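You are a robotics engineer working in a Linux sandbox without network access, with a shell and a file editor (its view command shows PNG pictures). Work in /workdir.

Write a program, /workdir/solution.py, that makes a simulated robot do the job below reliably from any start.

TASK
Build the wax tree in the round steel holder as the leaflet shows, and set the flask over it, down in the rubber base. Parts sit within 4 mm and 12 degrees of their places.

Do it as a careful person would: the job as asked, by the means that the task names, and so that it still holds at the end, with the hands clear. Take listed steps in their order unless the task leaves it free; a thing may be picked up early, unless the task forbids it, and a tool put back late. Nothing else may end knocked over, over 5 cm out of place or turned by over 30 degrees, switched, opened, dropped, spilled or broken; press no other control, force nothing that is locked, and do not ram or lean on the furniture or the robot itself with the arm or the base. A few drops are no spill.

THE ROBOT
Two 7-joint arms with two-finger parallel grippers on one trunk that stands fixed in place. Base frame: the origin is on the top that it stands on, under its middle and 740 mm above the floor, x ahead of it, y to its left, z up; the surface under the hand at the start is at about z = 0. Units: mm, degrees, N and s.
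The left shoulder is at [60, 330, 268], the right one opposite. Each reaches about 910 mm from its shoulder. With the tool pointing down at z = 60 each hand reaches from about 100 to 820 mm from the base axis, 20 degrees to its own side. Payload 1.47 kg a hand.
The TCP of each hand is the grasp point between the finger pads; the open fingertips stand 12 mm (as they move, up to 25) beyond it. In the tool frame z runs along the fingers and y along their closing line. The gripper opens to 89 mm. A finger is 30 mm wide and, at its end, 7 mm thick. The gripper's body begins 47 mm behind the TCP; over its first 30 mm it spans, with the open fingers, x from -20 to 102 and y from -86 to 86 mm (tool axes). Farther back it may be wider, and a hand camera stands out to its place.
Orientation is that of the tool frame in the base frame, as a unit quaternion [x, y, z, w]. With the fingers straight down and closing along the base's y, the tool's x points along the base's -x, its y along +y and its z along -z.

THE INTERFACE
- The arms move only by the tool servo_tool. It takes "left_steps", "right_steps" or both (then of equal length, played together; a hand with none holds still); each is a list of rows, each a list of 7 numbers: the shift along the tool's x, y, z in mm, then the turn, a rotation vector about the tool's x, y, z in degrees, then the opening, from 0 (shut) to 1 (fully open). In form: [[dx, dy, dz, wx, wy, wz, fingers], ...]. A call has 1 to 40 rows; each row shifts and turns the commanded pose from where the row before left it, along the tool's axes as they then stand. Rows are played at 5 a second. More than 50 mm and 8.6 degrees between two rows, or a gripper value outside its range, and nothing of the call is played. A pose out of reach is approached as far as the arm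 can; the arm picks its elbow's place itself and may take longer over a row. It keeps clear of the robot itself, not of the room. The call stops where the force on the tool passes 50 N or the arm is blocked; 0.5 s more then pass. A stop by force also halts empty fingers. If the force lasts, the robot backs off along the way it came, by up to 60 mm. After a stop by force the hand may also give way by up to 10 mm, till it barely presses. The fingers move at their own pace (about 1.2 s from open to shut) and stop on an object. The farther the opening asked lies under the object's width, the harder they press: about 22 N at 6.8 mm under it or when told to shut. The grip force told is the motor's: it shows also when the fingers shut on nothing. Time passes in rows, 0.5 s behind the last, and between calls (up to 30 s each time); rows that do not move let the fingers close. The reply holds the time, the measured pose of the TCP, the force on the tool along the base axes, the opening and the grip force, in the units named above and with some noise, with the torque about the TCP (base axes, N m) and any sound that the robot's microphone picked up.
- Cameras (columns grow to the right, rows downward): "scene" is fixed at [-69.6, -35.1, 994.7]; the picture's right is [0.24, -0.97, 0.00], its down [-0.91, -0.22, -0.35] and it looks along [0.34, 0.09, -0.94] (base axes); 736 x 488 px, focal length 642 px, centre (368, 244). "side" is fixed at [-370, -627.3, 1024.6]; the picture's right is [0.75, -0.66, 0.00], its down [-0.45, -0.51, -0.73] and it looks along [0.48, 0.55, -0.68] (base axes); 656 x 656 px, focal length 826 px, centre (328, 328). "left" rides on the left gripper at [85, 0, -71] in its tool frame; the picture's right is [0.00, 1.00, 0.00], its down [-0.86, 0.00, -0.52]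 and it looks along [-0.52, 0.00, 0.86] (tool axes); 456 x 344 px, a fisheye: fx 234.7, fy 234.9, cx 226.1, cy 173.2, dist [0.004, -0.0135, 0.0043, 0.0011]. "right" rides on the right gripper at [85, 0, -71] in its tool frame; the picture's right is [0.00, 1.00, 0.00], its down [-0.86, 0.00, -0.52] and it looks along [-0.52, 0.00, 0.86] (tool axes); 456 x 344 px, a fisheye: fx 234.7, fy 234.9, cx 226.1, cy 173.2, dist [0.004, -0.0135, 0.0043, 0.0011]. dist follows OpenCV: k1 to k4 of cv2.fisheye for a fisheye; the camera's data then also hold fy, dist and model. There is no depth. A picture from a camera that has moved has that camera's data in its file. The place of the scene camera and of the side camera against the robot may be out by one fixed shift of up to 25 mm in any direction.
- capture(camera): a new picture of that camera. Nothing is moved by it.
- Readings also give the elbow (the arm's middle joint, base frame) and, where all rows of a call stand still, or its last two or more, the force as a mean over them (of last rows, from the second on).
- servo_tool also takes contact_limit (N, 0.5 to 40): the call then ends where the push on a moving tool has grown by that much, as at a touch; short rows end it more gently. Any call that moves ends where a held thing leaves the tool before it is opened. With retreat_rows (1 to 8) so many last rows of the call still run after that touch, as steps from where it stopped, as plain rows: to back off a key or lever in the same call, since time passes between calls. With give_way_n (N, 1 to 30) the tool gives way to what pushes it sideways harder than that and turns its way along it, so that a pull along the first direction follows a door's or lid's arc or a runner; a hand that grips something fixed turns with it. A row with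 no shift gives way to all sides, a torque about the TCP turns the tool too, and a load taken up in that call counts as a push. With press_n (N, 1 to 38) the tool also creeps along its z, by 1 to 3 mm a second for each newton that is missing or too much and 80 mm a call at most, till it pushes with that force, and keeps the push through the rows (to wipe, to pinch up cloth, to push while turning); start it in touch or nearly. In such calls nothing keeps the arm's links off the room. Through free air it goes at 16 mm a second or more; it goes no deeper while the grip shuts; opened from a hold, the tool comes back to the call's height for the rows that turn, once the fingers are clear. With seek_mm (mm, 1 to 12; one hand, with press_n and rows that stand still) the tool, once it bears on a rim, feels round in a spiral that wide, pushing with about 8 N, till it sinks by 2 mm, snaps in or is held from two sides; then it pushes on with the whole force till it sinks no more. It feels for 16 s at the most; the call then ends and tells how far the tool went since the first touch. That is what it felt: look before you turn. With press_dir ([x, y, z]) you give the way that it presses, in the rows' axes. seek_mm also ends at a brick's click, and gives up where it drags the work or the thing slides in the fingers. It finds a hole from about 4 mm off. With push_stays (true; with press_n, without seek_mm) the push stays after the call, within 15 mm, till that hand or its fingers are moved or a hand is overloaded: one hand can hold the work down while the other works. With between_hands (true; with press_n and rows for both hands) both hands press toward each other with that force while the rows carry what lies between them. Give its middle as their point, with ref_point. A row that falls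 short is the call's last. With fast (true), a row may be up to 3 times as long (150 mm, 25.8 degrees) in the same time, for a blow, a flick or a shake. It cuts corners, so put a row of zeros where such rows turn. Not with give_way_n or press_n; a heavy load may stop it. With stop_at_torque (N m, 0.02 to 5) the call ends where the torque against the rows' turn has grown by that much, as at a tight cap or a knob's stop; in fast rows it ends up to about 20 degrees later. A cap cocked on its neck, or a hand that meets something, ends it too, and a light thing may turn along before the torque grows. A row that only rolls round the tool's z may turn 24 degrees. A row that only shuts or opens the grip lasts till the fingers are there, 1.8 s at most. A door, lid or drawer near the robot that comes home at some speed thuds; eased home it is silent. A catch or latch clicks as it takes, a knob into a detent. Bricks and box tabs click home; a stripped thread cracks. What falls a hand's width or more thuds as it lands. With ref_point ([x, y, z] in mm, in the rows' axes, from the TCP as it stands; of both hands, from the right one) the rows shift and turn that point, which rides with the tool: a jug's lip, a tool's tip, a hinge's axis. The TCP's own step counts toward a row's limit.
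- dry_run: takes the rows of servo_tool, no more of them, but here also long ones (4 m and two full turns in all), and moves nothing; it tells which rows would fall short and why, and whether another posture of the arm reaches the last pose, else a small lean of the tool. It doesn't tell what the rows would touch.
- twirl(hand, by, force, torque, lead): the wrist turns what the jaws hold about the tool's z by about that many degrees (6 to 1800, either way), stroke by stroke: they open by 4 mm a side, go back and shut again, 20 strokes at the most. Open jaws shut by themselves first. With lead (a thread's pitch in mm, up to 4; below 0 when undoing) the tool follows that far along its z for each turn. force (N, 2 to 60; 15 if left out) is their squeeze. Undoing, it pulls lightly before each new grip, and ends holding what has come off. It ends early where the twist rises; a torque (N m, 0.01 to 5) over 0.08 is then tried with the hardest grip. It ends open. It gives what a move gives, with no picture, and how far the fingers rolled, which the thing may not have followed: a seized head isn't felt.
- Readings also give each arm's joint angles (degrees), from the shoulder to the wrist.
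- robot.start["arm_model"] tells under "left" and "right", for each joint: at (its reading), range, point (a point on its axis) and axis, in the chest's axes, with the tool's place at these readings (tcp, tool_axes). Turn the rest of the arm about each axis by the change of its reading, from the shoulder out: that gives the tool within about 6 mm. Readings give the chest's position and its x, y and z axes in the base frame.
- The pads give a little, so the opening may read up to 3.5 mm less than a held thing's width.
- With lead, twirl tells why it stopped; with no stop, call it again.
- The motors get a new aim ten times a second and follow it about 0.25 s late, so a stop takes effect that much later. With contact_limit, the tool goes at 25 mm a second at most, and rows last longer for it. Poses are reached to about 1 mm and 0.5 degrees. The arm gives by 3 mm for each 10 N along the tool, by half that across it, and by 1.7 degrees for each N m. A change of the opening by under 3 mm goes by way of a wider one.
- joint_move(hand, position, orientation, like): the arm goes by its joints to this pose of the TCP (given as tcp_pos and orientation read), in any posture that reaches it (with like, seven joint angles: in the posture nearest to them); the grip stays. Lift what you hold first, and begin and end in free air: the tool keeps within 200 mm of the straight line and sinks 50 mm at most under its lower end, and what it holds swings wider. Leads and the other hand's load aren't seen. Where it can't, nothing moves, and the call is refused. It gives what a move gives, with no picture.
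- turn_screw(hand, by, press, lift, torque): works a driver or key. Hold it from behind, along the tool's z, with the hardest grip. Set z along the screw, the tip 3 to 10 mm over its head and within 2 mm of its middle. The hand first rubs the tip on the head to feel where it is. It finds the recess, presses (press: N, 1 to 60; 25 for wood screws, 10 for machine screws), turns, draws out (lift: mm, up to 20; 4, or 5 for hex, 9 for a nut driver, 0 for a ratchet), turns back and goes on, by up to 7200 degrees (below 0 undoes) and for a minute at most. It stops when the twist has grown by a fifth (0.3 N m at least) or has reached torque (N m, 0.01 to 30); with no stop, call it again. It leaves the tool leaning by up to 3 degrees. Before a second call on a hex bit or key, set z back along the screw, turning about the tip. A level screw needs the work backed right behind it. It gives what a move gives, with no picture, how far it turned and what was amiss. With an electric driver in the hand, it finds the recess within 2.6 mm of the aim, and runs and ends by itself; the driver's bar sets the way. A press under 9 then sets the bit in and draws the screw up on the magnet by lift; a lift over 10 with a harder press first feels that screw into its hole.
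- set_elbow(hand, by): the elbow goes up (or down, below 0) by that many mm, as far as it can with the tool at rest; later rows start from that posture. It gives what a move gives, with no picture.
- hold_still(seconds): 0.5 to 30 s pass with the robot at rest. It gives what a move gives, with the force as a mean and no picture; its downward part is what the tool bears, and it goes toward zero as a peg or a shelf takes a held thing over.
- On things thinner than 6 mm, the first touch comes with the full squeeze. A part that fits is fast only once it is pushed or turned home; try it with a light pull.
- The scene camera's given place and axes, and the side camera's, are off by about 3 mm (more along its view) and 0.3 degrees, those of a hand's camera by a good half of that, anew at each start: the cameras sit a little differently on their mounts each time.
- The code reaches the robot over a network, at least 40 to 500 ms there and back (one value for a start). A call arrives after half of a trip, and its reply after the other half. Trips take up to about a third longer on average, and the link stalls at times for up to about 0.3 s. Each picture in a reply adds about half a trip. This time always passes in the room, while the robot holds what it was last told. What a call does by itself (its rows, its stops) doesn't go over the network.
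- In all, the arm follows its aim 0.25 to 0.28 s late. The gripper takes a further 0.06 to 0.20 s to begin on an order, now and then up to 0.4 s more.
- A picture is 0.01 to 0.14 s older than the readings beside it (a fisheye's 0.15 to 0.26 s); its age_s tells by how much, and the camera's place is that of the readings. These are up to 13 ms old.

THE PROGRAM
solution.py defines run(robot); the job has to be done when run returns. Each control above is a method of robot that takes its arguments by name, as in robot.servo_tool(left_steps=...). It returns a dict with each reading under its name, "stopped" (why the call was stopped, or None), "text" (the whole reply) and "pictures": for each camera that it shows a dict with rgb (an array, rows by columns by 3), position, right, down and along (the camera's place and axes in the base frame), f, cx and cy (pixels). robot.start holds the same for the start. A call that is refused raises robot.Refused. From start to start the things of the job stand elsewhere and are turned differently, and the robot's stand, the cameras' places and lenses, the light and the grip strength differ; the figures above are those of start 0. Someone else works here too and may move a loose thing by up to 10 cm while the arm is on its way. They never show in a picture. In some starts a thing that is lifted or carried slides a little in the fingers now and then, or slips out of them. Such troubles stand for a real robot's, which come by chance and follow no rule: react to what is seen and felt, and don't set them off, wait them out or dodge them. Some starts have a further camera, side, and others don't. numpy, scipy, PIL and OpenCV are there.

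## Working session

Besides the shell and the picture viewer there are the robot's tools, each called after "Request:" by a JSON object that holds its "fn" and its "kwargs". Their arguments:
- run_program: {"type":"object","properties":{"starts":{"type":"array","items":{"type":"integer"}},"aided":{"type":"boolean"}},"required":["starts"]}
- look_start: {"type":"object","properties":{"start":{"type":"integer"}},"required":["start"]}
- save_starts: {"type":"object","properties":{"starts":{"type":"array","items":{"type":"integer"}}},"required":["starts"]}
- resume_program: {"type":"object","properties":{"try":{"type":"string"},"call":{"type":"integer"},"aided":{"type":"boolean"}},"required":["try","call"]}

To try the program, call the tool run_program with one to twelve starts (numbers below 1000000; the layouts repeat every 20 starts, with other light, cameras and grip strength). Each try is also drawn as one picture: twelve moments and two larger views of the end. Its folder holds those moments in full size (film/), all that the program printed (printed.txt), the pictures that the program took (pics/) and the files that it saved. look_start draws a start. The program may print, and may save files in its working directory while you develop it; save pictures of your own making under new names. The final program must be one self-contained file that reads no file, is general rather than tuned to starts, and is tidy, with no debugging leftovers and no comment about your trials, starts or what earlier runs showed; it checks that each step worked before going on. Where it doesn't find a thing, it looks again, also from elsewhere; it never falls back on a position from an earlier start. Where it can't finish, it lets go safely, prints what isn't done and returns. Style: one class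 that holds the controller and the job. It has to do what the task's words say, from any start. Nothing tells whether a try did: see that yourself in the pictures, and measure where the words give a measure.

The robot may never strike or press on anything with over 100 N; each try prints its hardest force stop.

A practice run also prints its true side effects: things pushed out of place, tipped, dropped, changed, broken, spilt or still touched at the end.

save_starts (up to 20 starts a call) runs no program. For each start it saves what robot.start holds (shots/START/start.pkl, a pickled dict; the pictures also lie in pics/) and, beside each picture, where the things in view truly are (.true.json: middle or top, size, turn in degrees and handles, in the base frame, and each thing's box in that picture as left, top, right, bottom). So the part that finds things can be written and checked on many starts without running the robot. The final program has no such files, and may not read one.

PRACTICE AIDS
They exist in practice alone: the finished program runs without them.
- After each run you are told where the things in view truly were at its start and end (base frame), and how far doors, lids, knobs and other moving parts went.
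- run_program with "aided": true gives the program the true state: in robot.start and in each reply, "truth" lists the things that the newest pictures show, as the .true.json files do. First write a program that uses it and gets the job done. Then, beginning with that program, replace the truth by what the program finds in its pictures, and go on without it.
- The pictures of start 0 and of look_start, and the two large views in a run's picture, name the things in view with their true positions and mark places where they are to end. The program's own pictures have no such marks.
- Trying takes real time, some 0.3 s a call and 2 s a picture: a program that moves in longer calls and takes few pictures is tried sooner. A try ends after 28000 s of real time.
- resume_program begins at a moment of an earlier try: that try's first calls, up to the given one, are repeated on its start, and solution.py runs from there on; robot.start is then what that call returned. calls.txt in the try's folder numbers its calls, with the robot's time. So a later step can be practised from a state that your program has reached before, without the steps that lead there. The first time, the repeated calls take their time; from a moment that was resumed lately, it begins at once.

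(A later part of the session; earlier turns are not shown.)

```bash
cd /workdir && cat src/4_motion.py src/5_stock.py
```

```text
class Setback(Exception):
    """A step did not work out; the job looks again and tries once more."""


class WaxTreeJob:
    # ------------------------------------------------------------ state and readings

    def __init__(self, robot):
        self.robot = robot
        self.readings = robot.start
        self.aim = {hand: self.tool(hand) for hand in HANDS}
        self.jaws = {hand: min(self.opening(hand), 89) for hand in HANDS}
        self.load, self.trail = {hand: None for hand in HANDS}, {hand: [] for hand in HANDS}
        self.mount = {hand: inv(self.tool(hand)) @ given_camera(robot.start["pictures"][hand])
                      for hand in HANDS}
        self.things, self.tree, self.holes, self.lost = [], {}, [], {}
        self.failed, self.awkward = [], []
        self.holder = np.array([290.0, -20, 0])
        self.random = np.random.default_rng(0)
        self.furnish(None)

    def tool(self, hand):
        R = Rotation.from_quat(self.readings[hand + "_orientation"]).as_matrix()
        return pose(R, self.readings[hand + "_tcp_pos"])

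    def joints(self, hand):
        return np.array(self.readings[hand + "_joint angles"], float)

    def opening(self, hand):
        return self.readings[hand + "_gripper_width"]

    # ------------------------------------------------------------ free room

    def furnish(self, holder):
        """Sets up what stands fixed; until the holder is found, at its nearest possible place."""
        x, y = (225, -85) if holder is None else holder[:2]
        self.walls = np.array([x + 400, y + 553])
        slope = np.linspace(0, 1, 36)[:, None] * [165, 0, 262]
        edge = np.outer(np.arange(y - 760, y + (400 if holder is None else 245), 9.0), Y)
        leaflets = (edge[:, None] + slope).reshape(-1, 3) + (x + 183) * X
        side = 50 if holder is None else y
        neighbour = box_skin((x - 150, side - 560, 0), (x + 190, side - 345, 85), 10)
        mast = [turned_skin([(52, 0), (52, 100)], 6), box_skin(*MAST_PLATE[0], 6),
                turned_skin([(26, 120), (26, 900)], 20), box_skin((-300, 0, 120), (-40, 0, 900), 45)]
        feet = [turned_skin([(65, 0), (65, 14), (50, 14)], 6) + SHOULDER * [1, side, 0] for side in (1, -1)]
        self.fixed = np.concatenate([leaflets, neighbour, *mast, *feet])
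        self.survey_room()

    def room_without(self, thing):
        return np.concatenate([self.fixed, *(skin_of(t) for t in self.things if t is not thing)])

    def survey_room(self):
        """Gathers the points that the arms must keep clear of."""
        self.room = self.room_without(None)
        self.tall = cKDTree(self.room[self.room[:, 2] > 48])

    def arm_gaps(self, hand, q, other, opening):
        """The spare room of an arm in each posture, with the other arm in the given one."""
        C = forward(hand, q)[1]
        arm = (LINK > 0) & (LINK < 6)
        room = self.tall.query(C[:, arm], distance_upper_bound=120)[0]
        room = np.minimum(room, C[:, arm, 2] - 45) - RADIUS[arm]
        walls = (self.walls - C[:, LINK > 0, :2]).min(2) - WALL_RADIUS[LINK > 0]
        rear = C[:, LINK > 4, 0] + 170
        i, j = np.nonzero((LINK - LINK[:, None] > 2) & (LINK[:, None] < 4))
        itself = norm(C[:, i] - C[:, j], axis=2) - RADIUS[i] - RADIUS[j] - 6 * (LINK[i] > 0) * (LINK[j] == 6)
        itself -= FINGERS[j] * max(0, 0.65 * (opening - 28))
        D = forward(OTHER[hand], other)[1][0]
        apart = norm(C[:, 5:, None] - D, axis=3) - RADIUS[5:, None] - RADIUS - 30 * (LINK > 0)
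        return np.min([room.min(1) - 8, walls.min(1), rear.min(1), itself.min(1), apart.min((1, 2))], axis=0)

    @staticmethod
    def hand_gaps(T, boxes, points):
        """The spare room of boxes that ride on a tool pose, against points and the table."""
        tips = apply(T, corners(boxes))
        low, high = tips.min((0, 1)) - 25, tips.max((0, 1)) + 25
        near = points[((points > low) & (points < high)).all(1)]
        return np.minimum(box_gaps(boxes, apply(inv(T), near)), tips[..., 2].min(1))

    def postures(self, hand, T, opening):
        """The free postures for a tool pose and what each costs, the best first."""
        q = inverse(hand, T)
        cost = 0.1 * (np.maximum(0, abs(q - EASY) - EASY_SPAN) ** 2).sum(1)
        cost += 0.1 * np.maximum(0, abs(q[:, 0] + q[:, 2]) - 115) ** 2
        cost += abs(q) @ [0.1, 0, 0.2, 0, 0.3, 0, 0] + 0.3 * abs(q - self.joints(hand)).max(1)
        q, cost = q[cost < 400], cost[cost < 400]
        if not len(q):
            return q, cost
        gap = self.arm_gaps(hand, q, PARKED, opening)
        cost += 3 * np.maximum(0, 25 - gap) + 0.3 * max(0, MIRROR[hand][1, 1] * T[1, 3] - 120)
        order = [k for k in np.argsort(cost) if gap[k] > 0]
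        return q[order], cost[order]

    @staticmethod
    def posture_near(hand, T, like):
        q = inverse(hand, T, spare=2)
        if len(q):
            best = q[norm(q - like, axis=1).argmin()]
            return best if abs(best - like).max() < 45 else None
        return None

    # ------------------------------------------------------------ long moves

    def carried_boxes(self, hand):
        boxes, load = hand_boxes(self.opening(hand)), self.load[hand]
        if load is None:
            return boxes
        return np.concatenate([boxes, bounds(skin_of(load))])

    def spare_room(self, hand, q):
        """For each posture in turn: the room above things not yet seen, for the arm, and for the hand."""
        boxes, tools = self.carried_boxes(hand), forward(hand, q)[0]
        floor = 150 if "flask" in self.missing() else 60
        above = (tools[:, 2, :3] @ corners(boxes).reshape(-1, 3).T).min(1) + tools[:, 2, 3] - floor
        gaps = self.arm_gaps(hand, q, self.joints(OTHER[hand]), self.opening(hand))
        for T, height, gap in zip(tools, above, gaps):
            yield height, gap, self.hand_gaps(T, boxes, self.room).min() - 20

    def advance_to(self, hand, a, b, ends):
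        """The farthest free posture on the straight way from a to b; less room is asked near the ends."""
        length = norm(np.diff(forward(hand, np.linspace(a, b, 9))[1], axis=0), axis=2).max(1).sum()
        q = np.linspace(a, b, int(length / 18) + 3)
        away = norm(forward(hand, q)[1][:, None, LINK == 6] - ends.centres[:, LINK == 6], axis=3).max(2)
        asked = np.minimum(0, (ends.gaps + away[..., None] / 10 - 2).min(1))
        for k, gaps in enumerate(self.spare_room(hand, q)):
            if (gaps < asked[k]).any():
                return q[max(0, k - 2)]
        return b

    def waypoints(self, hand, trees):
        """Postures for two trees to grow towards in turn: over their roots first, then at random."""
        roots = [tree[0][0] for tree in trees]
        for lift, root in itertools.product((45, 110, 190), roots):
            yield self.posture_near(hand, shifted(forward(hand, root)[0][0], lift * Z), root)
        for q in (PARKED, *self.trail[hand][-3:]):
            yield from (q, q)
        for tree in 250 * trees:
            mixed = np.choose(self.random.integers(3, size=7), [*roots, PARKED])
            centre = tree[self.random.integers(len(tree))][-1] if self.random.random() < 0.6 else mixed
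            yield np.clip(self.random.normal(centre, self.random.uniform(8, 35)), LOW + 5, HIGH - 5)

    def route(self, hand, goal):
        """Postures that lead freely from the present one to the goal, or None."""
        both = np.array([self.joints(hand), goal])
        ends = SimpleNamespace(centres=forward(hand, both)[1], gaps=np.array(list(self.spare_room(hand, both))))

        def grow(tree, target):
            branch = min(tree, key=lambda way: norm(way[-1] - target))
            q = self.advance_to(hand, branch[-1], target, ends)
            if q is target or abs(q - branch[-1]).max() > 2:
                tree.append([*branch, q])
                return q
            return None

        trees = [[both[0]]], [[goal]]
        for k, target in enumerate(itertools.chain([both[0]], self.waypoints(hand, trees))):
            reached = None if target is None else grow(trees[1 - k % 2], target)
            if reached is not None and grow(trees[k % 2], reached) is reached:
                return self.shortened(hand, trees[0][-1] + trees[1][-1][-2::-1], ends)
        return None

    def shortened(self, hand, way, ends):
        """The postures of a way without the first and those that can be passed by."""
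        if len(way) == 1:
            return []
        for k in range(len(way) - 1, 0, -1):
            if k == 1 or self.advance_to(hand, way[0], way[k], ends) is way[k]:
                return [way[k], *self.shortened(hand, way[k:], ends)]

    def follow_route(self, hand, way):
        if way is None:
            raise Setback(f"there is no free way for the {hand} arm")
        for q in way:
            self.trail[hand].append(self.joints(hand))
            self.swing(hand, self.joints(hand), q)

    def swing(self, hand, a, b):
        """One leg by the joints, halved until it is near a straight line and the robot accepts it."""
        T = forward(hand, np.linspace(a, b, 13))[0]
        P = T[:, :3, 3]
        bow = norm(P - np.linspace(P[0], P[-1], 13), axis=1).max()
        if bow < 50 and P[:, 2].min() > min(P[0, 2], P[-1, 2]) - 35:
            with contextlib.suppress(self.robot.Refused):
                self.readings = self.robot.joint_move(
                    hand=hand, position=P[-1].tolist(), like=b.tolist(),
                    orientation=Rotation.from_matrix(T[-1, :3, :3]).as_quat().tolist())
                self.aim[hand] = self.tool(hand) if self.readings["stopped"] else T[-1]
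                if self.readings["stopped"]:
                    raise Setback(f"the {hand} arm was stopped on its way")
                return
        if abs(a - b).max() > 16:
            self.swing(hand, a, (a + b) / 2)
            self.swing(hand, (a + b) / 2, b)
        elif self.slide(hand, T[-1]) or not alike(self.tool(hand), T[-1], 5, 3):
            raise Setback(f"the {hand} arm refused a move")

    def travel(self, hand, goal, then=()):
        """Goes to a posture. The other arm makes way for it and for the postures to follow."""
        other = OTHER[hand]
        room = self.arm_gaps(hand, np.array([goal, *then]), self.joints(other), 0).min()
        way = self.route(hand, goal) if room > 0 or self.is_parked(other) else None
        if way is None and not self.is_parked(other):
            self.park(other)
            way = self.route(hand, goal)
        try:
            self.follow_route(hand, way)
        except Setback:
            self.failed.append((hand, forward(hand, [goal, *then][-1])[0][0]))
            raise

    def is_parked(self, hand):
        return abs(self.joints(hand) - PARKED).max() < 3

    def park(self, hand):
        if not self.is_parked(hand):
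            self.follow_route(hand, self.route(hand, PARKED))

    # ------------------------------------------------------------ short moves

    def rows(self, hand, start, T, step):
        spin, shift = turn_vector(start[:3, :3].T @ T[:3, :3]), T[:3, 3] - start[:3, 3]
        n = int(min(36, max(1, np.ceil(norm(shift) / step), np.ceil(norm(spin) / 8))))
        return [[*((start[:3, :3] @ turn(spin * k / n)).T @ shift / n).tolist(),
                 *(spin / n).tolist(), float(self.jaws[hand] / 89)] for k in range(n)]

    def slide(self, hand, T, step=20, still=0, **options):
        """A straight move; tells whether it was stopped on the way."""
        rows = self.rows(hand, self.aim[hand], T, step)
        rows += [[0] * 6 + rows[-1][6:]] * still
        self.readings = self.robot.servo_tool(**{hand + "_steps": rows}, **options)
        stopped = bool(self.readings["stopped"])
        astray = norm(self.tool(hand)[:3, 3] - T[:3, 3]) > 3
        self.aim[hand] = self.tool(hand) if stopped or astray else T
        return stopped

    def steer(self, hand, T, point):
        """A careful straight move, corrected for where a point of the tool frame has come to be."""
        if self.slide(hand, T, step=10, contact_limit=4):
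            return True
        for _ in range(3):
            error = apply(T, point) - apply(self.tool(hand), point)
            if norm(error[:2]) > 0.6:
                self.slide(hand, shifted(self.aim[hand], error * [0.5, 0.5, 0]))
        return False

    def press(self, hand, force, shift, **options):
        """Keeps a push straight down while the hand shifts or feels round."""
        start = self.aim[hand]
        rows = self.rows(hand, start, shifted(start, shift), 3)
        self.readings = self.robot.servo_tool(**{hand + "_steps": rows + [[0] * 6 + rows[-1][6:]] * 4}, **options,
                                              press_n=force, press_dir=(-start[2, :3]).tolist())
        self.aim[hand] = self.tool(hand)

    def set_jaws(self, hand, opening, still=1):
        self.jaws[hand] = float(np.clip(opening, 0, 89))
        self.slide(hand, self.aim[hand], still=still)

    # ------------------------------------------------------------ finding the things

    def all_of(self, kind):
        return [thing for thing in self.things if thing.kind == kind]

    def forget(self, thing):
        self.things = [other for other in self.things if other is not thing]

    def give_up(self, thing):
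        """Notes that a thing is no longer where it was, nor is what it carried."""
        self.forget(thing)
        self.tree = {name: part for name, part in self.tree.items() if part is not thing}
        self.lost[thing.kind] = middle_of(thing) * [1, 1, 0]
        for seat in SEATS:
            if seat.name in self.tree and seat.on not in self.tree:
                self.give_up(self.tree[seat.name])

    def on_table(self, place):
        """Whether a place belongs to this job, rather than to the leaflet or the job next door."""
        x, y = place[:2] - self.holder[:2]
        robot = min(norm(place[:2] - foot) - radius for *foot, radius in FOOTPRINTS)
        return robot > 0 and -345 < y < 560 and -50 < place[0] and x < (185 if y < 245 else 400)

    def ground(self, kind, place):
        """The height of what a thing at this place stands on."""
        for thing in self.things:
            x, y, _ = apply(inv(thing.T), place)
            if thing.kind in ("rack", "block") and kind not in ROUND and kind != "rack":
                if (np.abs([x, y]) < SHAPES[thing.kind].points.max(0)[:2]).all():
                    return 14.2
            elif thing.kind == "base" and kind not in ROUND and np.hypot(x, y) < 50:
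                return thing.T[2, 3] + 5
        return 4 if kind != "holder" and norm(place[:2] - self.holder[:2]) < 55 else 0

    def resting(self, kind, R, place):
        """The pose of a thing that rests in this attitude with its middle over the place."""
        model, ground = SHAPES[kind], self.ground(kind, place)
        in_hole = kind in RINGS and R[2, 2] > 0.9 and ground > 10
        height = (IN_RACK if in_hole else ground) - (model.points @ R[2]).min()
        return pose(R, [*(place - R @ model.middle)[:2], height])

    def sightings(self, thing, views):
        """The nearest few views that show the thing unhidden."""
        model = SHAPES[thing.kind]
        points, middle = apply(thing.T, model.skin[::len(model.skin) // 40]), middle_of(thing)
        share, reach = (0.55, 520) if model.size > 50 else (0.85, 400)
        flasks = [(flask.T, np.array([[(-47, -47, 0), (47, 47, 130)]]))
                  for flask in self.all_of("flask") if thing.kind != "flask"]
        ranked = [(norm(view.camera[:3, 3] - middle), in_sight(view, points, flasks).mean(), view)
                  for view in views]
        ranked = sorted((r for r in ranked if r[0] < reach and r[1] > share), key=lambda r: r[0] / r[1] ** 2)
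        return [view for _, _, view in ranked[:4]]

    def settle(self, thing, views):
        """Fits a thing to the views that show it, and scores how well it agrees with them."""
        views = self.sightings(thing, views)
        if not views:
            return
        if not thing.leans:
            fit([thing], views, [FLAT], (6, 4, 3, 2, 1.5) if SHAPES[thing.kind].size > 50 else (4, 2.5, 1.5))
        if thing.leans or (thing.T[2, 2] < 0.7 and self.touches(thing)
                           and likeness(views[0], thing.kind, thing.T, 3)[0] > 0.5):
            self.fit_leaning(thing, views[:3] + thing.views)
        thing.score = np.mean([likeness(view, thing.kind, thing.T)[0] for view in views[:3]])

    def touches(self, thing):
        skin = skin_of(thing)
        others = [skin_of(other) for other in self.things if other is not thing
                  and norm(middle_of(other) - middle_of(thing)) < SHAPES[other.kind].size + 30]
        if not others:
            return False
        others = np.concatenate(others)
        others = others[others[:, 2] > skin[:, 2].min() + 2, :2]
        return len(others) > 0 and cKDTree(others).query(skin[:, :2])[0].min() < 1.5

    def fit_leaning(self, thing, views):
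        """Fits a part that may rest on another, starting from several attitudes."""
        middle = SHAPES[thing.kind].middle
        starts = [thing.T]
        if not thing.leans:
            starts += [shifted(thing.T @ pose(turn(lean), middle) @ pose(p=-middle), 5 * Z)
                       for lean in (0 * X, 22 * X, -22 * X, 22 * Z, -22 * Z)]
        trials = [new_thing(thing.kind, likeness(views[0], thing.kind, T, 6)[1]) for T in starts]
        for trial in trials:
            fit([trial], views, [FREE], (3, 2, 1.5, 1.5))
            if len(views) == 1:
                self.drop_along(trial, middle_of(trial) - views[0].camera[:3, 3])
        best = max(trials, key=lambda trial: agreement(views, trial))
        if thing.leans or agreement(views, best) > agreement(views, thing) + 0.03:
            thing.T, thing.leans = best.T, True

    def drop_along(self, thing, line):
        """Moves a thing along a line of sight until its lowest point is on the ground."""
        lowest = min(skin_of(thing), key=lambda point: point[2])
        thing.T = shifted(thing.T, line * (self.ground(thing.kind, lowest) - lowest[2]) / line[2])

    def guess(self, view, pixel, colour, views):
        """The thing that best explains a patch of colour."""
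        trials = []
        for kind, model in SHAPES.items():
            if model.colour != colour or kind == "block":
                continue
            in_rack = self.ground(kind, at_height(view, pixel, 33)) > 10
            stances = [(0, model.period)] * bool(kind != "signet" or in_rack)
            stances += [(LYING[kind], 360 if model.period else 180)] if kind in LYING else []
            for lean, span in stances:
                place = at_height(view, pixel, 5 if lean else model.middle[2] + IN_RACK * (kind in RINGS))
                search = int(min(20, 3 + 80 * model.size / norm(place - view.camera[:3, 3])))
                poses = [self.resting(kind, rz(yaw) @ rx(lean), place) for yaw in np.arange(0, span + 1, 14.4)]
                score, T = max((likeness(view, kind, T, search) for T in poses), key=lambda r: r[0])
                T = self.resting(kind, T[:3, :3], apply(T, model.middle))
                trials.append((score - 0.06 * (lean > 0 and kind != "signet"), kind, T))
        found = []
        for score, kind, T in sorted(trials, key=lambda r: -r[0])[:3]:
            if score > max(0.5, max(r[0] for r in trials) - 0.15):
                found.append(new_thing(kind, likeness(view, kind, T, 4)[1]))
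                self.settle(found[-1], views)
        return max(found, key=lambda t: t.score + 0.04 * t.T[2, 2], default=None)

    def admit(self, thing, confirmed):
        """Adds a newly seen thing; where that makes one too many, the least certain one goes."""
        same_colour = [t for t in self.things if SHAPES[t.kind].colour == SHAPES[thing.kind].colour]
        if not self.on_table(middle_of(thing)) or any(
                norm(middle_of(t) - middle_of(thing)) < 10 for t in same_colour):
            return False
        self.things.append(thing)
        confirmed.append(thing)
        held = sum(load is not None and load.kind == thing.kind for load in self.load.values())
        if len(self.all_of(thing.kind)) + held > COUNTS[thing.kind]:
            def certainty(t):
                distance = norm(middle_of(t) - middle_of(thing))
                return t.score if distance > 140 or any(t is c for c in confirmed) else 0.5 + distance / 4000
            self.forget(min((t for t in self.all_of(thing.kind) if not t.fixed), key=certainty))
        return True

    def find_round(self, kind, views):
        found = []
        for place in find_circles(views, *ROUND[kind]):
            trial = new_thing(kind, pose(p=place))
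            self.settle(trial, views)
            edges = agreement(self.sightings(trial, views), trial)
            if trial.score > 0.5 and edges > 0.38 and (kind == "holder" or self.on_table(trial.T[:3, 3])):
                found.append((trial.score + edges, trial))
        if found:
            self.things.append(max(found, key=lambda entry: entry[0])[1])

    def patches(self, view, colour, centre, radius):
        """Patches of a colour that no known thing explains, each with its distance from the camera."""
        known = [t for t in self.things if SHAPES[t.kind].colour == colour
                 or (colour == "olive" and t.kind in ("flask", "runner", "base", "band"))]
        mask = (colour_map(view, colour) > 0.5) & open_area(view) & ~covered(view, known, 3)
        mask = cv2.morphologyEx(mask.astype(np.uint8), cv2.MORPH_CLOSE, np.ones((3, 3)))
        _, _, stats, pixels = cv2.connectedComponentsWithStats(mask)
        for area, pixel in zip(stats[1:, 4], pixels[1:]):
            place = at_height(view, pixel, 12)
            distance = norm(place - view.camera[:3, 3])
            large = area * (distance / view.focal[0]) ** 2 > (4000 if colour == "wood" else 45)
            if large and distance < 430 and self.on_table(place) and norm((place - centre)[:2]) < radius:
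                yield distance, pixel

    def take_stock(self, views, centre=np.zeros(3), radius=np.inf):
        """Checks the loose things round a place against the views, and adds those that are new."""
        confirmed = []
        for thing in [t for t in self.things if not t.fixed]:
            near = norm((middle_of(thing) - centre)[:2]) < radius + SHAPES[thing.kind].size
            if near and self.sightings(thing, views):
                self.settle(thing, views)
                if thing.score < 0.5 and agreement(self.sightings(thing, views), thing) < 0.42:
                    self.give_up(thing)
                thing.score = max(thing.score, 0.6)
                confirmed.append(thing)
        for kind in ("flask", "base"):
            if not self.all_of(kind) and not any(t and t.kind == kind for t in self.load.values()):
                self.find_round(kind, views)
        for colour in ("wood", "red", "purple", "blue", "olive"):
            seeds = [(*patch, view) for view in views for patch in self.patches(view, colour, centre, radius)]
            for _, pixel, view in sorted(seeds, key=lambda seed: seed[0]):
                known = [t for t in self.things if SHAPES[t.kind].colour == colour and t.kind != "block"]
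                if not any(norm(project(view, middle_of(t)) - pixel) < 9 for t in known):
                    thing = self.guess(view, pixel, colour, views)
                    if thing and thing.score > 0.55:
                        self.admit(thing, confirmed)
        self.survey_room()
```

```bash
cd /workdir && cat src/6_look.py src/7_plan.py
```

```text
    # ------------------------------------------------------------ looking

    def view(self, hand):
        picture = self.robot.capture(camera=hand)["pictures"][hand]
        screens = [(self.tool(h), hand_boxes(self.opening(h))[:9 if h == hand else None]) for h in HANDS]
        return make_view(picture, hand, self.tool(hand) @ self.mount[hand], [*screens, (pose(), MAST_PLATE)])

    def look(self, hand):
        self.readings = self.robot.hold_still(seconds=0.5)
        return self.view(hand)

    def aimed(self, hand, point, distance, yaw, tilt, off=20):
        """The tool pose whose camera sees a point at this distance, `off` degrees from the fingers' way."""
        R = tool_axes(yaw, tilt)
        return pose(R, point - R @ (distance * ry(-off) @ Z + self.mount[hand][:3, 3]))

    def viewpoint(self, hand, T):
        """The best posture for a picture and its cost, which is infinite where there is none."""
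        if self.hand_gaps(T, hand_boxes(89), self.room).min() > 15:
            for q, cost in zip(*self.postures(hand, T, 89)):
                return q, cost
        return None, np.inf

    def look_from(self, hand, poses):
        """The views from those of the tool poses that the arm can reach."""
        views = []
        for T in poses:
            q = self.viewpoint(hand, T)[0]
            if q is not None:
                with contextlib.suppress(Setback):
                    self.travel(hand, q)
                    if self.jaws[hand] < 89:
                        self.set_jaws(hand, 89)
                    views.append(self.look(hand))
        return views

    def look_round(self, point, count, distance=180):
        """Views of a point from clearly different sides; from higher up while the tall flask is not found."""
        options, views, turned = [], [], self.random.uniform(0, 45)
        if "flask" in self.missing():
            distance = max(distance, 310)
        for hand, yaw, tilt in itertools.product(HANDS, np.arange(turned, 360, 45), (10, -15)):
            T = self.aimed(hand, point, distance, yaw, tilt)
            cost = self.viewpoint(hand, T)[1] + 40 * self.is_parked(hand) + 40 * (tilt < 0)
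            options.append((cost, hand, T))
        for cost, hand, T in sorted(options, key=lambda option: option[0]):
            eye = (T @ self.mount[hand])[:3, 3]
            clear = not hidden(eye, point + circle(20, 0, n=6), pose(), MAST_PLATE).any()
            if cost < np.inf and len(views) < count and clear and all(
                    angle(eye - point, view.camera[:3, 3] - point) > 33 for view in views):
                views += self.look_from(hand, [T])
        return views

    def overview(self, hand, stations):
        return self.look_from(hand, [self.aimed(hand, np.array(s[:3], float), 0, *s[3:]) for s in stations])

    def find_holder(self):
        views = []
        for hand, stations in itertools.product(("right", "left"), (slice(0, 2), slice(2, 5))):
            views += self.overview(hand, STATIONS[hand][stations])
            self.find_round("holder", views)
            if self.things:
                self.tree["holder"] = holder = self.things[0]
                holder.fixed, self.holder = True, holder.T[:3, 3]
                self.things.append(new_thing("block", pose(p=self.holder + BLOCK_PLACE), fixed=True))
                self.furnish(self.holder)
                return views
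        raise Setback("the holder is not to be seen")

    def calibrate(self, views):
        """Corrects the mounts of both cameras from views of the holder; tells whether the views then agree."""
        holder = self.tree["holder"]
        near = [t for t in self.things if not t.fixed and not t.leans and t.score > 0.7
                and t.kind not in ("flask", "rack") and norm(middle_of(t) - self.holder) < 200]
        for things, reaches in (([holder], (9, 6, 4, 3, 2)), ([holder, *near], (2.5, 2, 1.5, 1.5))):
            for hand, change in fit(things, views, [FLAT] * len(things), reaches, HANDS).items():
                self.mount[hand] = self.mount[hand] @ change
        self.holder = holder.T[:3, 3]
        return all(agreement([view for view in views if view.hand == hand], holder) > 0.55 for hand in HANDS)

    def survey(self):
        """Finds the holder and the parts, and calibrates the hands' cameras on them."""
        self.park("left")
        views = self.find_holder() + self.overview("right", STATIONS["right"][2:])
        views += self.overview("left", STATIONS["left"])
        self.take_stock(views)
        if "flask" in self.missing():
            self.search()
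        close = []
        for turned in (0, 30):
            for hand, side in (("left", -1), ("right", 1)):
                close += self.look_from(hand, [
                    self.aimed(hand, self.holder + 5 * Z, 185, side * (yaw + turned), tilt, off) for yaw, tilt, off in
                    ((-90, -20, 20), (-90, 25, 15), (180, 0, 15), (90, -20, 20), (90, 25, 15))])
            if self.calibrate(close):
                break
        self.take_stock(close, self.holder, 130)
        self.search()
        self.find_holes()

    def missing(self):
        held = [load.kind for load in self.load.values() if load]
        return [kind for kind, count in COUNTS.items()
                if kind != "rack" and len(self.all_of(kind)) + held.count(kind) < count]

    def search(self):
        """Looks for what is missing: where it was last, round the holder, then all over the mat."""
        last = [self.lost[kind] for kind in self.missing() if kind in self.lost]
        spots = [(place, 3, 230) for place in (*last, self.holder + 20 * Z)]
        spots += [(np.array([x, y, 0.0]), 1, 260)
                  for y, x in itertools.product((20, 200, 380, 500, -160, -300), (420, 260, 110, 570))
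                  if x < 500 or y > 300]
        for place, count, distance in spots:
            if self.missing():
                known = list(self.things)
                self.take_stock(self.look_round(place, count, distance), place, 250)
                for thing in [t for t in self.loose() if t.score < 0.85 and all(t is not k for k in known)]:
                    self.examine(thing)

    def examine(self, thing):
        """Finds a thing anew from close by, from several sides."""
        place = middle_of(thing)
        views = self.look_round(place, 3, 150 + SHAPES[thing.kind].size * 2)
        if self.sightings(thing, views):
            self.forget(thing)
            self.lost[thing.kind] = place * [1, 1, 0]
        self.take_stock(views, place, 60)
        for other in self.things:
            if norm(middle_of(other) - place) < 40:
                other.views = views

    def spots_of(self, holes, view, reach):
        """For each of the rack's holes that nothing hides, by its number: where the view shows it, or None."""
        view = self.unhidden(view, self.all_of("rack")[0], ())
        clear = ~covered(view, [thing for thing in self.things if thing.kind != "rack"], 6)
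        return {k: dark_spot(view, hole, reach) for k, hole in enumerate(holes)
                if in_sight(view, hole + circle(6, 0, n=6)).all()
                and clear[tuple(project(view, hole).astype(int)[::-1])]}

    def find_holes(self):
        """Finds the empty holes of the rack from close by."""
        for rack in self.all_of("rack"):
            views, rack.fixed = self.look_round(middle_of(rack), 2, 210), False
            self.take_stock(views, middle_of(rack), 130)
        for rack in self.all_of("rack"):
            found, self.holes = [self.spots_of(apply(rack.T, RACK_HOLES), view, 7) for view in views], []
            for k in range(len(RACK_HOLES)):
                spots = [spots[k] for spots in found if spots.get(k) is not None]
                if spots and np.ptp(spots, axis=0).max() < 2.5:
                    self.holes.append(np.mean(spots, axis=0))
            rack.fixed = len(self.holes) > 0

    def follow_rack(self, place, view):
        """Follows the loose rack by its holes near a place, and tells how far it has shifted there."""
        holes = [hole for hole in self.holes if norm((hole - place)[:2]) < 85]
        spots = self.spots_of(holes, view, 6)
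        found = [(spot - holes[k], (20 + norm(holes[k] - place)) ** -2) for k, spot in spots.items() if spot is not None]
        if len(found) < len(spots) / 2 - 0.5:
            self.holes, self.all_of("rack")[0].fixed = [], False
            raise Setback("the rack has moved")
        shift = sum((by * weight for by, weight in found), 0 * X) / (sum(weight for _, weight in found) + 1e-9)
        self.holes = [hole + shift for hole in self.holes]
        for rack in self.all_of("rack"):
            rack.T = shifted(rack.T, shift)
        return shift

    def unhidden(self, view, part, others):
        """The view without what the held part and the higher of the other parts hide of this one."""
        for other in others:
            if other.T[2, 3] > part.T[2, 3] + 1 and other.kind != "runner":
                view = behind(view, other.T, SHAPES[other.kind].boxes)
        for hand, load in self.load.items():
            if load:
                view = behind(view, self.tool(hand) @ load.T, SHAPES[load.kind].boxes)
        return view

    def refit(self, name, *views):
        """Follows a part of the tree that has shifted or turned."""
        part = self.tree[name]
        views = [self.unhidden(view, part, self.tree.values()) for view in views]
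        T = best_fit(part.kind, turns_of(part), views, SEATED)
        if part.kind == "base":
            T = shifted(T, 0.6 * (self.holder - T[:3, 3]) * [1, 1, 0])
        self.follow(name, T)

    def follow(self, name, T):
        """Notes a new pose for a part of the tree and the rings on it."""
        change, self.tree[name].T = T @ inv(self.tree[name].T), T
        for seat in SEATS:
            if seat.on == name and seat.radius and seat.name in self.tree:
                self.tree[seat.name].T = change @ self.tree[seat.name].T
        self.survey_room()

    def lean_of(self, name, view):
        """How far a part of the tree is tipped."""
        trial = new_thing(self.tree[name].kind, self.tree[name].T)
        fit([trial], [self.unhidden(view, trial, self.tree.values())], [ROCKING], (5, 4, 3, 2, 1.5))
        return angle(trial.T[:3, 2], Z)

    def confirm(self, seat, views):
        """Whether the views show a part in its seat; if not, it counts as lost."""
        part = self.tree[seat.name]
        if max(likeness(view, part.kind, part.T, 4)[0] for view in views) < 0.6:
            self.give_up(part)
        return seat.name in self.tree

    def gauge(self, hand, views):
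        """The held part's pose in the tool frame, from views in that frame; one view keeps its height."""
        load = self.load[hand]
        frame = pose(ry(heading(load.T[[2, 0], 2])))
        starts, slack = turns_of(load), load.hold.slack * np.array([1, 1, 0.01, 1, 1, 1])
        if len(views) > 1:
            contact, slack = load.hold.contact, load.hold.slack
            starts += [pose(ry(pivot), contact + shift) @ shifted(load.T, -contact) for pivot, shift in
                       itertools.product((0, 12, -12), (0 * X, 4 * X, -4 * X, 4 * Z, -4 * Z))][1:]
        return frame @ best_fit(load.kind, inv(frame) @ starts, [seen_from(v, inv(frame)) for v in views], slack)

    def show(self, hand):
        """Measures the grip with both cameras; a part held by its edges is shown from two sides."""
        load, views = self.load[hand], []
        self.park(OTHER[hand])
        for q in SHOWN[:2 if load.hold.slack == BY_EDGES else 1]:
            self.travel(hand, q)
            self.check_held(hand)
            views += [seen_from(view, inv(self.tool(hand))) for view in (self.look(hand), self.view(OTHER[hand]))]
        load.T, load.unsure = shifted(self.gauge(hand, views), GAUGE_OFFSET), False

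    def check_grip(self, hand, view):
        """Makes sure by the hand's own camera that the part has not slid in the fingers."""
        load, eye = self.load[hand], self.mount[hand][:3, 3]
        T = self.gauge(hand, [seen_from(view, inv(self.tool(hand)))])
        points = np.outer([1, load.hold.slack == BY_EDGES], SHAPES[load.kind].middle)
        slid = max(np.radians(angle(a - eye, b - eye)) * norm(a - eye)
                   for a, b in zip(apply(T, points), apply(load.T, points)))
        if slid > 1.3 and load.kind not in ROUND and load.setbacks < 2:
            load.unsure = True
            raise Setback(f"the {load.kind} has slid in the fingers")
        if load.hold.slack == BY_SHAFT:
            load.T = T
    # ------------------------------------------------------------ choosing grips

    def place_of(self, seat):
        """Where a part's foot belongs, on its support as that now stands."""
        way = seat.yaw + self.bearing(seat.on) if seat.radius else 0
        return self.tree[seat.on].T[:3, 3] + rz(way) @ [seat.radius, 0, seat.height]

    def yaw_error(self, seat, T):
        return 0 if seat.yaw is None else wrap(heading(T[:, 0]) - seat.yaw, SHAPES[seat.kind].period)

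    def seat_goals(self, seat):
        """The poses in which a part may go into its seat. The heart can be turned afterwards."""
        step = {"runner": 72, "flask": 18, "long trunk": 18}.get(seat.kind, 180 if seat.radius else 30)
        poses = [pose(rz((seat.yaw or 0) + yaw), self.place_of(seat)) for yaw in range(0, 360, step)]
        return [new_goal(T, 90 * (abs(self.yaw_error(seat, T)) > 1), EXACT if seat.radius else FAIR,
                         seat.depth, seat, OVER_TREE if seat.kind == "flask" else 55) for T in poses]

    def rack_goals(self, thing):
        """Poses well down in the free holes of the rack, where a ring can be gripped anew from above."""
        room, goals = self.room_without(thing), []
        room = cKDTree(room[room[:, 2] > 15.5, :2])
        for hole in self.holes if thing.kind in RINGS else ():
            free = room.query(hole[:2])[0]
            cost = 0.15 * norm(hole - [330, 100, 0]) + 4 * max(0, 28 - free) + max(0, 150 - norm(hole))
            if free > 17:
                goals += [new_goal(pose(rz(yaw), hole - 5.2 * Z), cost, FAIR, 5.2) for yaw in range(0, 360, 30)]
        return goals

    def table_goals(self, thing):
        """Poses just over free spots of the mat, from where the thing is easily taken up again."""
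        model, room = SHAPES[thing.kind], self.room_without(thing)
        spots = np.stack(np.meshgrid(np.arange(190.0, 500, 15), np.arange(-300.0, 420, 15), [0]), -1)
        spots = spots.reshape(-1, 3)
        free = cKDTree(room[:, :2]).query(spots[:, :2])[0] - model.size
        cost = 0.2 * norm(spots - MAT_MIDDLE, axis=1) + 3 * np.maximum(0, 45 - free)
        cost[(free < 15) | (norm(spots - self.holder, axis=1) < 85 + model.size)] = np.inf
        leans = [0] * (thing.kind not in RINGS)
        leans += [LYING[thing.kind], -LYING[thing.kind]] if thing.kind in LYING else []
        goals, known = [], {}
        attitudes = [rx(lean) for lean in leans] + [DOWN @ thing.T[:3, :3]] * (thing.hold is not None)
        for _ in range(5):
            k = cost.argmin()
            for (n, R), yaw in itertools.product(enumerate(attitudes), range(0, 360, 30) if cost[k] < np.inf else ()):
                T = self.resting(thing.kind, rz(yaw) @ R, spots[k])
                extra = 900 if n == len(leans) else leans[n] and self.righting_cost(thing.kind, T, room, known)
                extra += 200 * any(alike(T, A, 30, 25) for A in self.awkward)
                goals.append(new_goal(shifted(T, 3 * Z), cost[k] + extra))
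            cost[norm(spots - spots[k], axis=1) < 90] = np.inf
        return goals

    def righting_cost(self, kind, T, room, known):
        """How hard it is to grip a lying part so that it can be set upright."""
        holds = [grasp for grasp in HOLDS[kind] if grasp.grade == FAIR and grasp.cost == 30
                 and grasp.grip[2, 2] < 0 and T[2, :3] @ grasp.grip[2, :3] < 0]
        ways = [self.access(hand, T @ inv(grasp.grip), grasp.opening, room, 55, known)
                for grasp in holds for hand in HANDS]
        return min((way.cost for way in ways if way), default=500)

    def goal_sets(self, part, seat):
        """Where a part may go, the most useful places first."""
        if part.kind == seat.kind:
            yield self.seat_goals(seat)
        yield self.rack_goals(part)
        yield self.table_goals(part)

    @staticmethod
    def way_out(T):
        """The steepest direction along the pads."""
        way = Z - T[:3, 1] * T[2, 1]
        return way / norm(way)

    def tightness(self, T, opening, room, rise):
        """What the lack of room costs when the hand comes down to T; infinite where it would touch."""
        boxes, way = hand_boxes(opening), self.way_out(T)
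        spare = np.where(np.arange(len(boxes)) < 4, 0, 2.5)
        if (self.hand_gaps(T, boxes, room) <= spare).any():
            return np.inf
        gap = min((self.hand_gaps(shifted(T, up * way), boxes, room) - spare).min()
                  for up in (3, *range(15, rise, 20)))
        gap = min(gap, self.hand_gaps(shifted(T, rise * way), hand_boxes(LOOKING), room).min() - 4)
        return 12 * max(0, 3.5 - gap) ** 2 if gap > 0.3 else np.inf

    def access(self, hand, T, opening, room, rise, known):
        """The postures at and above a tool pose, with their cost; `known` keeps earlier answers."""
        key = (opening, rise, (T.round(2) + 0).tobytes())
        if key not in known:
            known[key] = self.tightness(T, opening, room, rise)
        if (hand, key) not in known:
            known[hand, key] = self.approach(hand, T, opening, rise, known[key]) if known[key] < np.inf else None
        return known[hand, key]

    def approach(self, hand, T, opening, rise, extra):
        """Close to its own foot the arm hovers a little behind the pose. Poses that have failed are shunned."""
        failures = [F for by, F in self.failed if by == hand and alike(F, T, 30, 181)]
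        repeats = sum(alike(F, T, 12, 15) for F in failures)
        extra += 30 * len(failures) + 100 * repeats + 80 * (rise < 55)
        found = list(zip(*self.postures(hand, T, opening)))[:20:4] if repeats < 2 else ()
        for back, (q, cost) in itertools.product((0, 24), found):
            above = self.posture_near(hand, shifted(T, (rise - 0.7 * back) * self.way_out(T) - back * T[:3, 2]), q)
            gap = 0 if above is None else self.arm_gaps(hand, above, PARKED, LOOKING)[0]
            if gap > 0:
                return SimpleNamespace(at=q, above=above, rise=rise, cost=cost + extra + back + 2 * max(0, 20 - gap))
        return None

    def best_goal(self, hand, grasp, grip, goals, known):
        """The cheapest goal for a part that is held so, as (cost, goal, access), or None.

        At a socket the camera should be over the runner.
        """
        best = None
        for goal in sorted(goals, key=lambda goal: goal.cost):
            T = goal.T @ inv(grip)
            cost = goal.cost + 150 * (T[:3, 0] @ goal.outward > 0)
            if T[2, 2] < -0.35 and grasp.grade >= goal.grade and (best is None or cost + 50 < best[0]):
                way = self.access(hand, T, grasp.opening, self.room, goal.rise, known)
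                if way and (best is None or cost + way.cost < best[0]):
                    best = cost + way.cost, goal, way
        return best

    def plan(self, thing, goals):
        """The cheapest hand and hold that bring a thing to one of the goals, or None."""
        best, lowest, room, tried, known = None, np.inf, self.room_without(thing), {}, {}
        least = min(goal.cost for goal in goals) + 35
        rise = OVER_TREE if thing.kind == "flask" and norm(thing.T[:2, 3] - self.holder[:2]) < 50 else 55
        for grasp, hand in itertools.product(sorted(HOLDS[thing.kind], key=lambda grasp: grasp.cost), HANDS):
            T = thing.T @ inv(grasp.grip)
            if T[2, 2] > -0.35 or abs(T[2, 1]) > 0.6 or grasp.cost + 35 + least > lowest or all(
                    grasp.grade < goal.grade or goal.T[2, :3] @ grasp.grip[2, :3] > -0.35 for goal in goals):
                continue
            way = self.access(hand, T, grasp.opening, room, rise, tried)
            if not way and grasp.grade == ROUGH:
                way = self.access(hand, T, grasp.opening, room, 35, tried)
            if way and grasp.cost + way.cost + least < lowest:
                placing = self.best_goal(hand, grasp, grasp.grip, goals, known)
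                if placing and grasp.cost + way.cost + placing[0] < lowest:
                    lowest = grasp.cost + way.cost + placing[0]
                    best = SimpleNamespace(thing=thing, hand=hand, hold=grasp, way=way, goal=placing[1], cost=lowest)
        return best

    def plan_turn(self, part, goal):
        """The cheapest hand and hold that turn a part in its seat without a change of posture, or None."""
        room, known, moves = self.room_without(part), {}, []
        for grasp, hand in itertools.product(HOLDS[part.kind], HANDS):
            start, end = part.T @ inv(grasp.grip), goal @ inv(grasp.grip)
            way = start[2, 2] < -0.99 and self.access(hand, start, grasp.opening, room, 55, known)
            if way:
                roll = wrap(heading(part.T[:, 0]) - heading(goal[:, 0])) * MIRROR[hand][1, 1]
                q = self.posture_near(hand, end, way.at + roll * np.eye(7)[6])
                if q is not None and abs(q[6]) < 165:
                    cost = way.cost + 40 * self.is_parked(hand) + 0.3 * abs(q[6])
                    moves.append(SimpleNamespace(thing=part, hand=hand, hold=grasp, way=way, cost=cost))
        return min(moves, key=lambda move: move.cost, default=None)


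    def plan_drag(self, thing):
        """Where a fingertip can be set on a lying part to draw it into the open, or None."""
        room, skin, known, moves = self.room_without(thing), skin_of(thing), {}, []
        others = cKDTree(room[room[:, 2] > skin[:, 2].min() + 1.5, :2])
        top = np.array([*middle_of(thing)[:2], skin[:, 2].max()])
        for way in rz(np.arange(0, 360, 20)) @ X:
            free = [others.query((skin + far * way)[:, :2])[0].min() for far in (0, 4, 10, 20, 30, DRAG)]
            if min(free) > min(free[0], 2) - 0.5:
                cost = 0.2 * norm(top + DRAG * way - MAT_MIDDLE) - min(free[-1], 50)
                moves.append((cost + self.random.uniform(0, 6), DRAG * way))
        for _, shift in sorted(moves, key=lambda move: move[0])[:4]:
            options = []
            for hand, yaw, tilt in itertools.product(HANDS, range(0, 360, 30), (0, 30, -30, 50, -50)):
                touch = hold(inv(thing.T) @ pose(rz(yaw), top), tilt, 0, 0, 0, BY_EDGES, ROUGH)
                T = thing.T @ inv(touch.grip)
                ways = [self.access(hand, shifted(T, by), 0, room, 35, known) for by in (0, shift)]
                if all(ways) and abs(ways[0].at - ways[1].at).max() < 30:
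                    options.append(SimpleNamespace(thing=thing, hand=hand, hold=touch, way=ways[0], shift=shift,
                                                   cost=ways[0].cost + ways[1].cost))
            if options:
                return min(options, key=lambda option: option.cost)
        return None
```

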